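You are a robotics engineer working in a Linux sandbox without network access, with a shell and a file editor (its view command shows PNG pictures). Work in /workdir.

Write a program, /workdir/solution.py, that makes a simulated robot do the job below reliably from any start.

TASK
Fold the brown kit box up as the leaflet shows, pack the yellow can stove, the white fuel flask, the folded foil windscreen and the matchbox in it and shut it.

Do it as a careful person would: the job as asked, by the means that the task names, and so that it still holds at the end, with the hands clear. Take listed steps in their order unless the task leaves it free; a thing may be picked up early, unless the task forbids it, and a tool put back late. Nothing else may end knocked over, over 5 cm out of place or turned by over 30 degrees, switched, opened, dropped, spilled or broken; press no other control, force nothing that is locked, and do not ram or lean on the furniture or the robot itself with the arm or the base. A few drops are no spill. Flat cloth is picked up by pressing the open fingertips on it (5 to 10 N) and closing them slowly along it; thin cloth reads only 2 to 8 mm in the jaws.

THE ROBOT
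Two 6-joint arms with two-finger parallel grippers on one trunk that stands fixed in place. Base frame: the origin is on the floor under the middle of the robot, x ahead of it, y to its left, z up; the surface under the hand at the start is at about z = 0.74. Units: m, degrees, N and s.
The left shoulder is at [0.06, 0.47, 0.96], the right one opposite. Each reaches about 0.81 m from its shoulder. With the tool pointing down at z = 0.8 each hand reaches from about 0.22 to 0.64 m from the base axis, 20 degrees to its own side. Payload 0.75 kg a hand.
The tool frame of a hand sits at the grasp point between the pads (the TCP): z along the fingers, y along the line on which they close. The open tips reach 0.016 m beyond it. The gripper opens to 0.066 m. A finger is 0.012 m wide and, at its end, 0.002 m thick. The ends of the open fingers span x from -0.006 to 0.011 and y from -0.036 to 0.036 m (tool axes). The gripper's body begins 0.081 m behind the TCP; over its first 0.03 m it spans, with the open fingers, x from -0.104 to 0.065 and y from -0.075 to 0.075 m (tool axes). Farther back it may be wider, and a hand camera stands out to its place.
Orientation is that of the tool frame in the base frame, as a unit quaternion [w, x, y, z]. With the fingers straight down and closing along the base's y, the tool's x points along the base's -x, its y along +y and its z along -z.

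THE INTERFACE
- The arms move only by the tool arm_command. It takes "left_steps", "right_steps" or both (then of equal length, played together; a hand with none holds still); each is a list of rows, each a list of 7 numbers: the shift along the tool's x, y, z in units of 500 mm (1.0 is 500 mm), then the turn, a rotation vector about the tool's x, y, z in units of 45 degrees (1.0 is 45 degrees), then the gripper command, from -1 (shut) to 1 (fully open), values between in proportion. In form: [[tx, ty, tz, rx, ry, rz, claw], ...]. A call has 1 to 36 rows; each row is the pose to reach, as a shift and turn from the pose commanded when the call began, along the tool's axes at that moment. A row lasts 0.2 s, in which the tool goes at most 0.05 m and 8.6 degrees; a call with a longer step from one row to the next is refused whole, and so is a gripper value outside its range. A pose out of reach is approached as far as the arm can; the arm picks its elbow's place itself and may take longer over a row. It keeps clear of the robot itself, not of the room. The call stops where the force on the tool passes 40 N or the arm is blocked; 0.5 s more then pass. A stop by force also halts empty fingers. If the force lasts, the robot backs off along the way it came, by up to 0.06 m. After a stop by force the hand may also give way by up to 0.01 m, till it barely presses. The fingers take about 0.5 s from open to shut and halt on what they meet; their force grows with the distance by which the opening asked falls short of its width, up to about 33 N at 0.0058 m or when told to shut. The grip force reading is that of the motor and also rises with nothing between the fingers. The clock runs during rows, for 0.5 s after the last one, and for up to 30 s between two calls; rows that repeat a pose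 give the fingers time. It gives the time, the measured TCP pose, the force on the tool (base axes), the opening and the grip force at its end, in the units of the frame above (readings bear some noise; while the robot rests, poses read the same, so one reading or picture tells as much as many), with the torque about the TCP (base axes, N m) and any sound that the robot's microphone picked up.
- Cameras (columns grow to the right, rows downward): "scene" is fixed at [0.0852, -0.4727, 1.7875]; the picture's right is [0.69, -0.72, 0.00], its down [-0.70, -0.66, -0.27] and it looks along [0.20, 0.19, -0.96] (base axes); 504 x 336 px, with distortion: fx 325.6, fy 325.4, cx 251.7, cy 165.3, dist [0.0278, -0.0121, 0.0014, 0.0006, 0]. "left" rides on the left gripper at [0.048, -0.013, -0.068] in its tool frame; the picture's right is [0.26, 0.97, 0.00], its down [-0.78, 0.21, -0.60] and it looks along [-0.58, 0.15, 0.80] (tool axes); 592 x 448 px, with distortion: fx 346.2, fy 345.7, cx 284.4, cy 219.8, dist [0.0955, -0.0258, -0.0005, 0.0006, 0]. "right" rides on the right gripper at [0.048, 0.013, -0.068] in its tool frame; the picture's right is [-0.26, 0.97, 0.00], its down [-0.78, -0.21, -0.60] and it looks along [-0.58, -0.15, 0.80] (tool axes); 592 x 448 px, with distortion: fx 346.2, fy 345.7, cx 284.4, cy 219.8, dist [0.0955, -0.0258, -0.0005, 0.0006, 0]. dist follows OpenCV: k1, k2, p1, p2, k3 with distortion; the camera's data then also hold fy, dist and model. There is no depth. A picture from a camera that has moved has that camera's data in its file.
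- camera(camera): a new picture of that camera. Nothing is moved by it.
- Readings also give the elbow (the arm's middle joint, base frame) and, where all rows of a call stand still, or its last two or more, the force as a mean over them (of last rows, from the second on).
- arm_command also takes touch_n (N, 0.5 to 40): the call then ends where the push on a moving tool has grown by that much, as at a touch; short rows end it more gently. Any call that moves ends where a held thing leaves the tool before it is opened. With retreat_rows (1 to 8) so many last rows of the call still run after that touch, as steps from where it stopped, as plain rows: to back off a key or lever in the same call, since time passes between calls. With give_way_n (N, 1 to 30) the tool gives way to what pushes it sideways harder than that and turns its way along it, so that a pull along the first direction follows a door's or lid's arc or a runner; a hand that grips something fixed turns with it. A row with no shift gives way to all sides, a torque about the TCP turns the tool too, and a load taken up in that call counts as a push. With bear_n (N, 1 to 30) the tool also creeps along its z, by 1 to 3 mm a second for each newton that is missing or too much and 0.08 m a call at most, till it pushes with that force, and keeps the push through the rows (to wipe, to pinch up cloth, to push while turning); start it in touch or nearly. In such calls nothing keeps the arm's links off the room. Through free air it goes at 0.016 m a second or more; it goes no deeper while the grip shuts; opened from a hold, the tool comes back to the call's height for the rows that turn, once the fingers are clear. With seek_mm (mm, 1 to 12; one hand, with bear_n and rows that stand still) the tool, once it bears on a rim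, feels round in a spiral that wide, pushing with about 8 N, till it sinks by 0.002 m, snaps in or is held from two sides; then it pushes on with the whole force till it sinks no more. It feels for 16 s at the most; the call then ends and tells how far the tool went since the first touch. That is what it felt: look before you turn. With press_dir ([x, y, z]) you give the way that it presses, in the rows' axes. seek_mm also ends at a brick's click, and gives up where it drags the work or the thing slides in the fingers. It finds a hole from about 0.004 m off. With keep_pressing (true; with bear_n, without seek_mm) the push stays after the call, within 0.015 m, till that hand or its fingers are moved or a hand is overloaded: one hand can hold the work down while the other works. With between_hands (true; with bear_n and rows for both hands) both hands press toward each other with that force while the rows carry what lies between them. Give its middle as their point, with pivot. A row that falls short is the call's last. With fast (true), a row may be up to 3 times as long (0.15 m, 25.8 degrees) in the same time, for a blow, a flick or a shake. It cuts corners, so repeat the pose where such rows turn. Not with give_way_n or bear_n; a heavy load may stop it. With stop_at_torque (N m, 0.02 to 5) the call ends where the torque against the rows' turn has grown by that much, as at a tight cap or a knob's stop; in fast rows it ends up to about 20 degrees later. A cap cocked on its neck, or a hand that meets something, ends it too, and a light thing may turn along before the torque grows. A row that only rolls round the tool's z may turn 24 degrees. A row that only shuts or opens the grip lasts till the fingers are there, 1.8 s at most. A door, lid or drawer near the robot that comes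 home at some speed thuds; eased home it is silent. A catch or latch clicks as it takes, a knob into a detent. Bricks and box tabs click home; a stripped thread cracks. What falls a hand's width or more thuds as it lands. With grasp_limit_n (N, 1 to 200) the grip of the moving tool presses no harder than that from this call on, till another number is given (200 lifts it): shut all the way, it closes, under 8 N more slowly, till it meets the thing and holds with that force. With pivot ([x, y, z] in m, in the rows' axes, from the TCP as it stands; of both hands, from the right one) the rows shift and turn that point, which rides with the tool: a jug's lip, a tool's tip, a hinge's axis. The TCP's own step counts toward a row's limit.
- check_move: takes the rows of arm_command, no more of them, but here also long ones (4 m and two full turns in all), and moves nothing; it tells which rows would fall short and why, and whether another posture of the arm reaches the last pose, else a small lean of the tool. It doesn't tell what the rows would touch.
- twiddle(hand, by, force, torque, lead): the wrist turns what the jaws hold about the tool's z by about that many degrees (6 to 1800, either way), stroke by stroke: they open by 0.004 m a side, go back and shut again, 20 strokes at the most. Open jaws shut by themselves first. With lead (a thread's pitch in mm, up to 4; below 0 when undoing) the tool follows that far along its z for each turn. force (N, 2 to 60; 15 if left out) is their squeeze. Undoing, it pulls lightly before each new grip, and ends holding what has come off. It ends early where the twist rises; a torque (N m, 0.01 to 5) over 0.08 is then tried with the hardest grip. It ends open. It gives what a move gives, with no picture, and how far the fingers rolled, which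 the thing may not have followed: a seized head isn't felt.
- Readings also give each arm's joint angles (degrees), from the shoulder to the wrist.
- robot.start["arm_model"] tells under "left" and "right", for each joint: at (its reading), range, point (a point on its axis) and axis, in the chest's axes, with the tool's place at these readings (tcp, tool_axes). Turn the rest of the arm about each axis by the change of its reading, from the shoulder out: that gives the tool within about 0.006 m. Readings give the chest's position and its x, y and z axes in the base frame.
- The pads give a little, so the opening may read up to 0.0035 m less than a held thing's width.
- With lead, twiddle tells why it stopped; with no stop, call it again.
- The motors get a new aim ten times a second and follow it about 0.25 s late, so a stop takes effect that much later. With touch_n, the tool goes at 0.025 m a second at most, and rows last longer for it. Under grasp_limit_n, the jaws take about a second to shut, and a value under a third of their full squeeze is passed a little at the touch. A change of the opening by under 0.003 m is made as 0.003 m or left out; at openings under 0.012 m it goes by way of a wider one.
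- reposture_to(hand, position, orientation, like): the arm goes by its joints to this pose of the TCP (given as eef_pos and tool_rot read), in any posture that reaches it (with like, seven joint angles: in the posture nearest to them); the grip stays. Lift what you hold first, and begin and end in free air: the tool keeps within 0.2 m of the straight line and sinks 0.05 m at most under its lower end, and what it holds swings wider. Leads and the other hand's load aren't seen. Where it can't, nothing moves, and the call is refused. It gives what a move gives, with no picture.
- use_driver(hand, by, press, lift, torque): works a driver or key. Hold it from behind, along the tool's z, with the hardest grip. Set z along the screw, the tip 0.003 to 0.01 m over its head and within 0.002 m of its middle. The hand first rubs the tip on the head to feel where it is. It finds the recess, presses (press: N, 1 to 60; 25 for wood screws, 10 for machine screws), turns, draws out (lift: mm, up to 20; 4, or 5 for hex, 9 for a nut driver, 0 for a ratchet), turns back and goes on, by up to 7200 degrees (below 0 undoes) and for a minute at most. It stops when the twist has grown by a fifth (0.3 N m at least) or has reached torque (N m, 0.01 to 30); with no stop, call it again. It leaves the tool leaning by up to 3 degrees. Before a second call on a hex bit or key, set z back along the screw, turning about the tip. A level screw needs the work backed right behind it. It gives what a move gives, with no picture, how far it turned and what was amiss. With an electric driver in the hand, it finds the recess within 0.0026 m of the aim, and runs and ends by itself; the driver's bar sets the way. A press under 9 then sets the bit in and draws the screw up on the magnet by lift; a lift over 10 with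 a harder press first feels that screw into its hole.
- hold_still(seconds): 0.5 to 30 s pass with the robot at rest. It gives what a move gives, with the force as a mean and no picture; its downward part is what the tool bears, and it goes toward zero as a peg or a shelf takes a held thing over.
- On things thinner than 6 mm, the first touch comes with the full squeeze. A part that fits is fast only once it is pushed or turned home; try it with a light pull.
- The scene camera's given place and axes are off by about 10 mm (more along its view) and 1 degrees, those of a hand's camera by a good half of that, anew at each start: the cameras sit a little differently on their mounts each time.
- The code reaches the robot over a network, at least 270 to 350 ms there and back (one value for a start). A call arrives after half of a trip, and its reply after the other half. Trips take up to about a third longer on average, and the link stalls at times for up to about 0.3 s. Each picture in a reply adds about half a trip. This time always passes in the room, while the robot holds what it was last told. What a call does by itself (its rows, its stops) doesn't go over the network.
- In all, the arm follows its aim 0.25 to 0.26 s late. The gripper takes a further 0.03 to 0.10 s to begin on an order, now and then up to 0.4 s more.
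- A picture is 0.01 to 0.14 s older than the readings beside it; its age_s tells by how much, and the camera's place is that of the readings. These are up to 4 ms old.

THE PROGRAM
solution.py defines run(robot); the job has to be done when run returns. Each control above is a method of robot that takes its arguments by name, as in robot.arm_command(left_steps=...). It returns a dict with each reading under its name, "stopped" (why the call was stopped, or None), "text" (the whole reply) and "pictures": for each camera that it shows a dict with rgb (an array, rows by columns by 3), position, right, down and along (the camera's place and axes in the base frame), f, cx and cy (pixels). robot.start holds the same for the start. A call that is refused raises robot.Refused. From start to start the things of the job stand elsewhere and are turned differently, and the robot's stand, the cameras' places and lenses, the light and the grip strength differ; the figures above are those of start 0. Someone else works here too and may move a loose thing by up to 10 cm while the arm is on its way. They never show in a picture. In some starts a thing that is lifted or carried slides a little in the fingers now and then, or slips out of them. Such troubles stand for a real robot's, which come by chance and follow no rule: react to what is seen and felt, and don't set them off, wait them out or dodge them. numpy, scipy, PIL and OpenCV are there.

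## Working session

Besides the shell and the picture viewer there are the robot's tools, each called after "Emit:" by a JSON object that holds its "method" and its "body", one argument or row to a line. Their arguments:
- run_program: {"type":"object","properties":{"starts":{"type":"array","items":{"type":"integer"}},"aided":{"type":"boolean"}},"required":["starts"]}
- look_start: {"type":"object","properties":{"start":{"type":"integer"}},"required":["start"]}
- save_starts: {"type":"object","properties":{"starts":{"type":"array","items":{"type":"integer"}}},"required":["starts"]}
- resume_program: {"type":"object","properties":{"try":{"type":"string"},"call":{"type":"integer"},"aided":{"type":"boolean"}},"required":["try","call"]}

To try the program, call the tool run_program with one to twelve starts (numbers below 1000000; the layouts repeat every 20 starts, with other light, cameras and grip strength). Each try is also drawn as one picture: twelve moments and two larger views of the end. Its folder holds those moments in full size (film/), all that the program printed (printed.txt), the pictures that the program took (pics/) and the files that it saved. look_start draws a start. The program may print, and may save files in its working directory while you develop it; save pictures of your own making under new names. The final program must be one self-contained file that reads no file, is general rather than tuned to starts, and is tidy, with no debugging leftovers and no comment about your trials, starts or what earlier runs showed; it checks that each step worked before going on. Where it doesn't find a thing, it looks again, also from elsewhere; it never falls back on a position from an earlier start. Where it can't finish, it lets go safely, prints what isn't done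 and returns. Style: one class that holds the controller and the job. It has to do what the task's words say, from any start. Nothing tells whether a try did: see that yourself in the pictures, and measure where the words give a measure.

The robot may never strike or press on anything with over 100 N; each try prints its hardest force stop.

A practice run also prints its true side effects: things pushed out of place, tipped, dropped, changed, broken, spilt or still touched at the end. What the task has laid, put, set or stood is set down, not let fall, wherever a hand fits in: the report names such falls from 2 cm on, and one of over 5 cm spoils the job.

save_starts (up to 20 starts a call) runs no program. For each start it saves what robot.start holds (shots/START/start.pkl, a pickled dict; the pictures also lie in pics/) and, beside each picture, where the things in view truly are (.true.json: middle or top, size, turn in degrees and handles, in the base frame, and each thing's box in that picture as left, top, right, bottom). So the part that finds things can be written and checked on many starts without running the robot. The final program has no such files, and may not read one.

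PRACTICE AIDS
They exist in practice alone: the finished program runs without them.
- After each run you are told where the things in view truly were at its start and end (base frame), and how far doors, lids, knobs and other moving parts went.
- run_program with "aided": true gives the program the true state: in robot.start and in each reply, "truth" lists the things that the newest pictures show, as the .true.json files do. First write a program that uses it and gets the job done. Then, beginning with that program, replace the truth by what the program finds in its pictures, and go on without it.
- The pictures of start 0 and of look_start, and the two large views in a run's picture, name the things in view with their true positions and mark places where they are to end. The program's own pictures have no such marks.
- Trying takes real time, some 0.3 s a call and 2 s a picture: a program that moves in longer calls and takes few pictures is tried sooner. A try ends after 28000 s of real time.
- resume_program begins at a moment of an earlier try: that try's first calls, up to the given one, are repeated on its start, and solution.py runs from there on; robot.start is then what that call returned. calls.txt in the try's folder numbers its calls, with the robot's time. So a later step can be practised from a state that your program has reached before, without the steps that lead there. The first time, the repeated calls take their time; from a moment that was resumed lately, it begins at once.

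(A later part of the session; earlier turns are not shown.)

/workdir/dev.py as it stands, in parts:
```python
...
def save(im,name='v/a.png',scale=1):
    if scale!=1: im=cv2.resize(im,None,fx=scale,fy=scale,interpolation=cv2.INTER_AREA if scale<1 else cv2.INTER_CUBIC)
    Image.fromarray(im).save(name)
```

View /workdir/v/a.png

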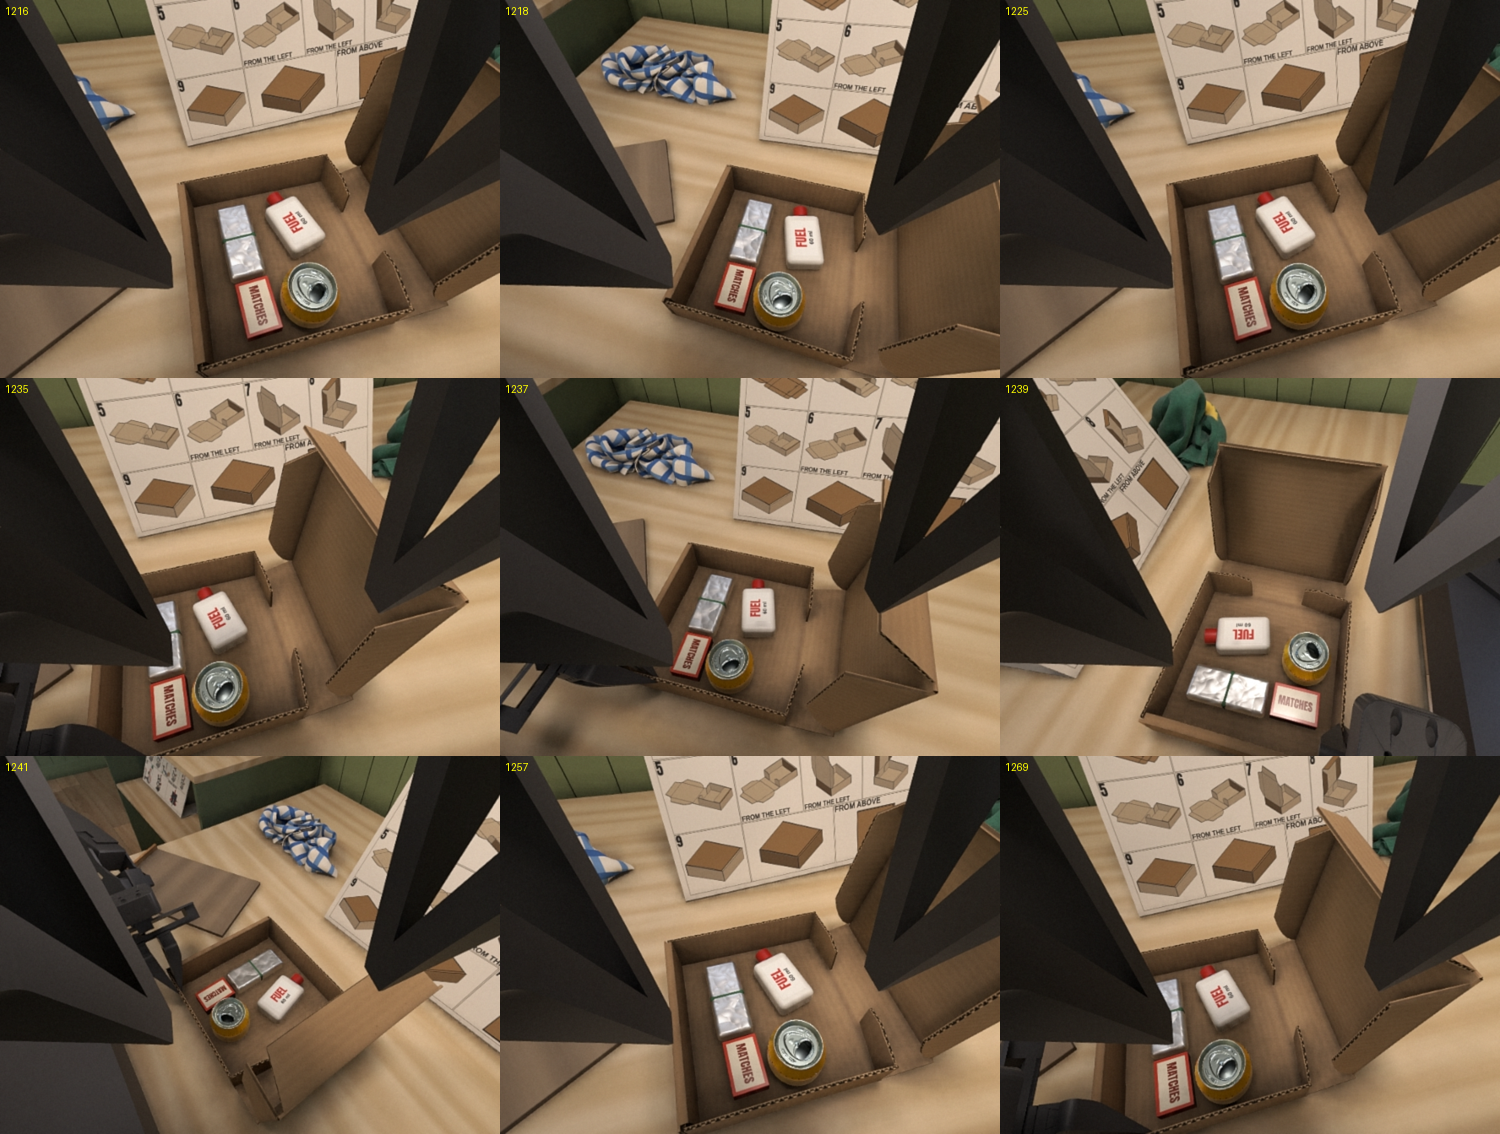

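```bash
cd /workdir && python3 - <<'E'
from PIL import Image,ImageDraw
N=(1157,1163,1170,1180,1192,1209)
o=Image.new('RGB',(1776,896))
for i,n in enumerate(N):
    m=Image.open(f'runs/111_start200/pics/{n}_right.png').rotate(180); ImageDraw.Draw(m).text((5,5),str(n),fill='yellow'); o.paste(m,(i%3*592,i//3*448))
o.save('v/a.png')
E
sed -n 1084,1137p runs/111_start200/calls.txt | awk '{printf "%s %.1f %s; ", $1,$2-p,substr($4,1,3); p=$2}'; echo; grep repos runs/111_start200/calls.txt
```

```text
1084 2391.0 arm; 1085 0.3 cam; 1086 5.2 arm; 1087 0.3 cam; 1088 4.1 arm; 1089 0.3 cam; 1090 2.1 arm; 1091 0.4 cam; 1092 4.2 arm; 1093 1.7 arm; 1094 2.2 arm; 1095 3.5 arm; 1096 2.2 arm; 1097 4.9 arm; 1098 0.4 cam; 1099 3.4 arm; 1100 4.5 arm; 1101 1.6 arm; 1102 1.3 arm; 1103 1.2 arm; 1104 2.3 arm; 1105 2.0 arm; 1106 1.7 arm; 1107 1.6 arm; 1108 0.4 cam; 1109 2.8 arm; 1110 1.8 arm; 1111 3.2 arm; 1112 5.1 arm; 1113 4.6 arm; 1114 4.7 arm; 1115 10.8 hol; 1116 6.7 arm; 1117 1.7 arm; 1118 1.9 arm; 1119 2.1 arm; 1120 0.3 cam; 1121 3.5 arm; 1122 3.3 arm; 1123 7.1 arm; 1124 4.8 arm; 1125 3.3 arm; 1126 3.6 arm; 1127 2.9 arm; 1128 2.0 arm; 1129 4.2 arm; 1130 1.1 rep; 1131 8.2 arm; 1132 8.0 arm; 1133 2.5 arm; 1134 3.4 arm; 1135 1.1 rep; 1136 0.3 cam; 1137 7.0 arm; 
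2 3.8 s reposture_to
4 6.7 s reposture_to
147 330.3 s reposture_to
197 454.5 s reposture_to
232 525.1 s reposture_to
576 1299.3 s reposture_to
832 1859.3 s reposture_to
974 2175.9 s reposture_to
1130 2524.3 s reposture_to
1135 2547.5 s reposture_to
```

View /workdir/v/a.png

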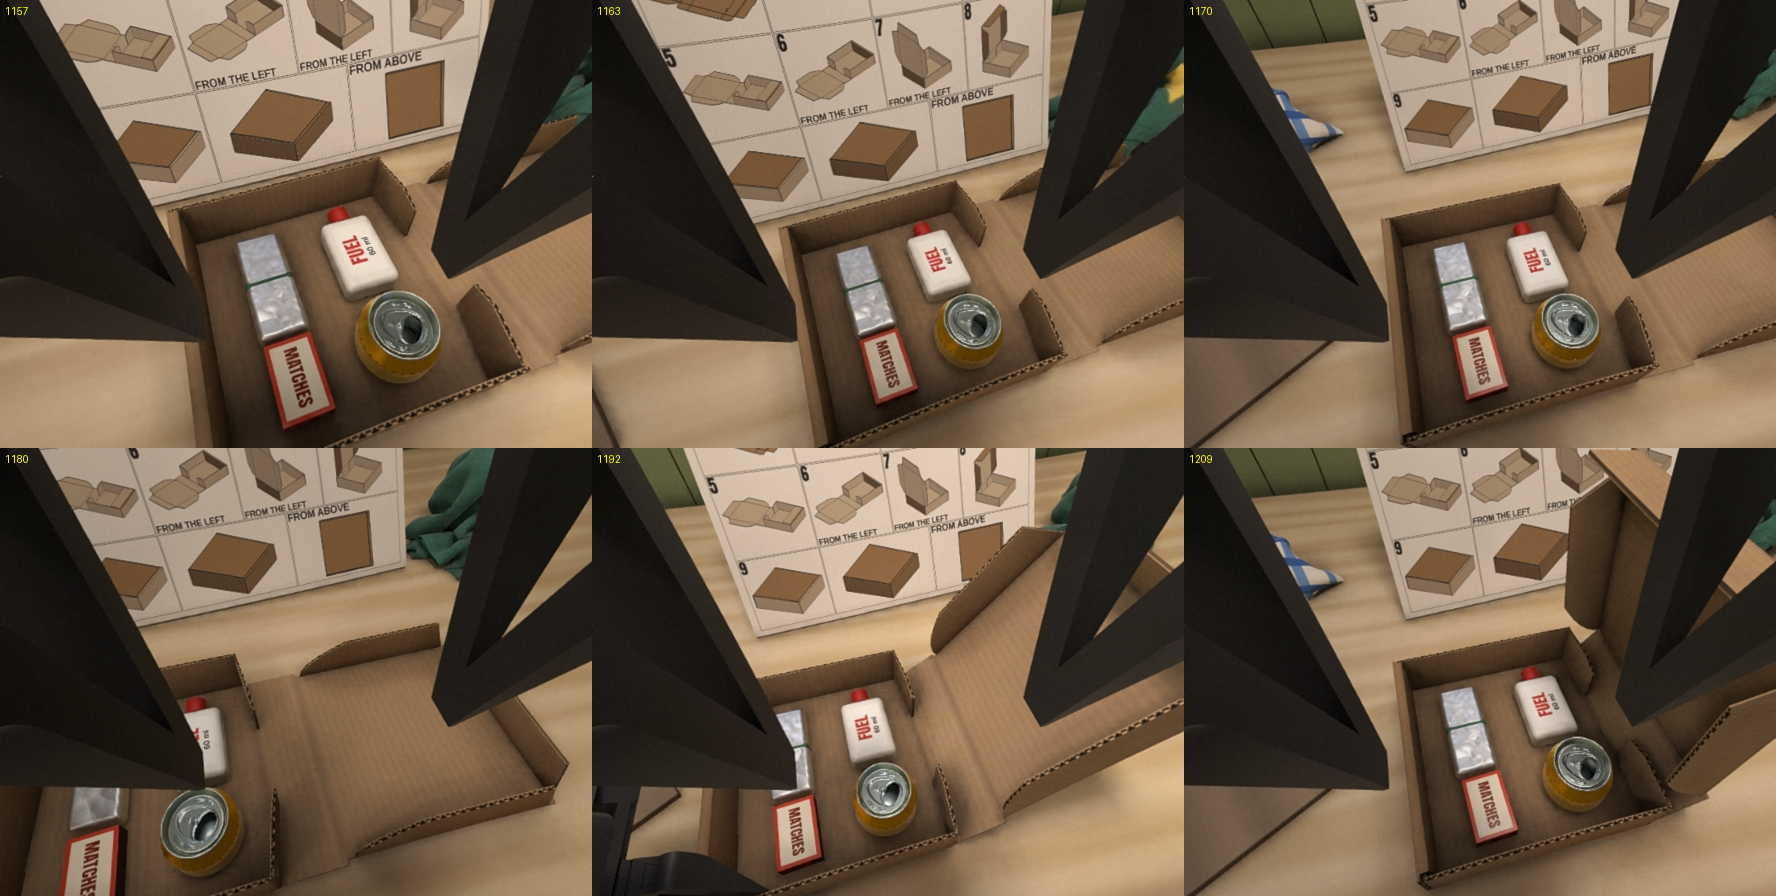

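```bash
cd /workdir && for d in runs/07[2-9]_* runs/08[0-7]_* runs/09[3-5]_*; do a=$(date -r $d/solution.py +%s); b=$(date -r $d/out.txt +%s 2>/dev/null||echo $a); echo -n "${d#runs/} $((b-a))s tot=$(tail -1 $d/calls.txt|cut -d' ' -f1) own=$(grep -o '^#[0-9]*' $d/out.txt|tail -1); "; done; echo; for r in 103_start122 103_start136 104_start138 104_start145 105_start169 105_start171 105_start179; do echo $r; awk '/STEP close|holding/,0' runs/$r/out.txt | grep " 54 \|forked\|tucked\|left off\| in \|level\|down" | cut -c1-175; done
```

```text
072_start17 95s tot=704 own=#39; 073_start17 81s tot=707 own=; 074_start17 660s tot=944 own=#240; 075_start17 866s tot=1077 own=#126; 076_start17 155s tot=1080 own=; 077_start17 69s tot=1102 own=#25; 078_start17 109s tot=1119 own=#42; 079_start17 260s tot=1163 own=#44; 080_start17 104s tot=1161 own=#42; 081_start17 156s tot=1162 own=#43; 082_start17 220s tot=1173 own=#46; 083_start17 1s tot=709 own=; 084_start17 1054s tot=1081 own=#377; 085_start17 1171s tot=1134 own=#373; 086_start17 347s tot=1156 own=#79; 087_start17 274s tot=1157 own=#43; 093_start12 40s tot=556 own=#26; 094_start12 187s tot=622 own=#66; 095_start12 136s tot=615 own=#59; 
103_start122
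#1061 54 e[-0 -3 -2] F[-6 -4 2] w0.0/26 b[371 -281]0 L=52  
#1062 forked e[0 -1 -3] F[-7 -7 0] w64.0/0 b[371 -281]-1 fl=74  
#1063 tucked e[-1 2 -0] F[-6 -6 1] w31.9/0 b[371 -281]-1 L=62 fl=107  
#1064 left off e[-0 2 -0] F[-5 -5 2] w32.3/1 b[371 -282]-1   
#1065 in e[-0 0 -2] F[-5 -10 4] w21.7/3 b[372 -286]-1 L=82 fl=126  
#1067 level e[-3 -2 -4] F[7 8 -4] w39.9/0 b[371 -288]-1 L=85 fl=92  
#1068 down e[-2 -1 -2] F[1 1 4] w16.3/0 b[371 -296]-1 L=92 fl=87  
103_start136
#1099 54 e[2 -3 2] F[-7 -4 2] w0.8/0 b[367 -281]-1 L=51  
#1100 forked e[1 -1 2] F[-6 -6 0] w64.0/1 b[367 -281]-1   
#1101 tucked e[-0 1 4] F[-5 -6 1] w33.0/0 b[366 -281]-1 L=59 fl=105  
#1102 left off e[-0 1 4] F[-5 -5 1] w33.3/1 b[367 -281]-1   
#1104 in e[4 2 10] F[-7 -9 3] w21.0/3 b[370 -282]-2 L=76 fl=126  
104_start138
#965 54 e[-1 -3 -5] F[1 -1 3] w0.0/26 b[382 -318]1 L=52  
#966 forked e[0 -0 -3] F[-6 -5 1] w64.5/0 b[382 -318]1 fl=71  
#967 tucked e[-1 2 -2] F[-7 -4 1] w31.3/2 b[382 -318]1 L=62 fl=107  
#968 left off e[-1 3 -2] F[-4 -2 2] w31.7/1 b[379 -318]0 fl=105  
#970 in e[3 2 7] F[-7 -8 3] w20.8/4 b[381 -323]-1 L=77 fl=119  
#973 level e[2 2 4] F[7 6 -3] w40.9/0 b[381 -326]-1 L=83 fl=92  
#974 down e[2 3 6] F[1 2 4] w17.2/0 b[381 -328]-1 T=84 L=90 fl=90  
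104_start145
#1136 54 e[-1 -2 -3] F[-8 -3 2] w0.4/0 b[373 -285]1 eRB=90 L=52  
#1137 forked e[0 -1 -2] F[-7 -6 0] w64.5/0 b[373 -285]1   
#1138 tucked e[-1 2 0] F[-6 -5 1] w31.0/2 b[373 -285]1 L=59 fl=108  
#1139 left off e[-0 2 -0] F[-4 -3 1] w31.6/1 b[373 -285]0 SL=89 fl=106  
#1140 in e[-1 -0 -2] F[-7 -10 3] w21.1/3 b[373 -288]0 L=80 fl=128  
#1142 level e[-1 -1 -4] F[8 7 -3] w40.5/0 b[372 -290]1 L=84 fl=92  
#1143 down e[-1 -0 -1] F[1 1 4] w16.9/0 b[373 -297]1 L=92 fl=88  
105_start169
#1079 54 e[1 -2 -2] F[-8 -4 2] w0.2/0 b[375 -283]0 eRB=90 L=52  
#1080 forked e[1 -2 -3] F[-8 -6 0] w64.3/0 b[375 -283]0   
#1081 tucked e[0 2 -1] F[-6 -6 0] w33.3/0 b[375 -283]0 L=61 fl=103  
#1082 left off e[0 2 -1] F[-6 -6 0] w33.3/0 b[375 -283]0 SL=89  
#1083 in e[-1 0 -2] F[-7 -10 3] w21.3/4 b[374 -285]0 L=80 fl=126  
#1085 level e[-2 -0 -5] F[7 7 -4] w40.6/0 b[373 -288]0 L=85 fl=92  
#1086 down e[-1 2 -2] F[2 1 5] w17.0/0 b[374 -293]0 L=92 fl=88  
105_start171
#1287 54 e[-1 -3 -5] F[-6 -3 2] w0.6/0 b[375 -279]2 eRB=90 L=53  
#1288 forked e[0 0 -2] F[-7 -8 0] w64.0/0 b[375 -279]2   
#1289 tucked e[0 4 -1] F[-7 -6 1] w31.4/1 b[375 -279]2 L=60 fl=106  
#1290 left off e[0 4 -1] F[-5 -4 2] w31.4/1 b[375 -279]2 SL=89  
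#1292 in e[1 0 -2] F[2 -0 -4] w21.1/3 b[376 -282]2 L=83 fl=123  
#1295 level e[1 2 3] F[8 6 -2] w40.0/0 b[375 -287]3 L=84 fl=92  
#1297 down e[0 3 -0] F[-7 -4 3] w17.3/0 b[375 -289]3 L=91 fl=88  
105_start179
#1076 54 e[2 -1 -1] F[-5 -3 3] w0.0/14 b[370 -279]0 eRB=90 L=53  
#1077 forked e[0 -1 -3] F[-7 -7 -1] w63.9/0 b[370 -279]0   
#1078 tucked e[-0 2 -0] F[-8 -6 1] w32.9/0 b[370 -279]0 L=62 fl=106  
#1079 left off e[-0 2 -0] F[-6 -5 1] w32.9/1 b[371 -279]-1   
#1081 in e[-0 1 -2] F[-7 -10 4] w20.7/3 b[371 -280]-1 L=81 fl=132  
#1084 level e[-0 1 -4] F[8 6 -3] w39.8/0 b[370 -281]-1 L=85 fl=92  
#1087 down e[-1 -1 -3] F[7 7 -3] w15.6/0 b[370 -289]-1 L=93 fl=87  
```

```bash
cd /workdir; ls; wc -l src/*
```

```text
dev.py
e1.py
e10.py
e11.py
e12.py
e13.py
e14.py
e15.py
e16.py
e17.py
e18.py
e19.py
e2.py
e20.py
e21.py
e22.py
e23.py
e24.py
e25.py
e25n.py
e26.py
e26n.py
e27.py
e28.py
e29.py
e3.py
e30.py
e31.py
e4.py
e40.py
e40a.py
e40b.py
e41.py
e5.py
e6.py
e7.py
e8.py
e9.py
ed.py
ed50.py
ed51.py
ed52.py
fake.py
final.py
final_v1.py
hv.py
last.sh
lay.py
lg.py
mk.sh
mk40.py
old
pics
runs
shirts.pkl
shots
show.py
side.py
sim.py
solution.py
src
src_101
src_103
src_104
src_105
src_106
start0
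t10.py
t11.py
t12.py
t13.py
t14.py
t15.py
t16.py
t17.py
t18.py
t19.py
t2.py
t20.py
t21.py
t22.py
t23.py
t24.py
t3.py
t30.py
t31.py
t32.py
t33.py
t34.py
t35.py
t4.py
t40.py
t41.py
t42.py
t43.py
t5.py
t6.py
t7.py
t8.py
t9.py
t_track.py
v
x_hg.py
x_kin.py
x_lib.py
    82 src/d_log.py
   121 src/p0_head.py
   187 src/p0b_sight.py
   211 src/p1_motion.py
   322 src/p2_vision.py
   108 src/p3_goods.py
   261 src/p4_fold.py
   142 src/p5_front.py
   175 src/p6_pack.py
   191 src/p7_lid.py
  1800 total
```

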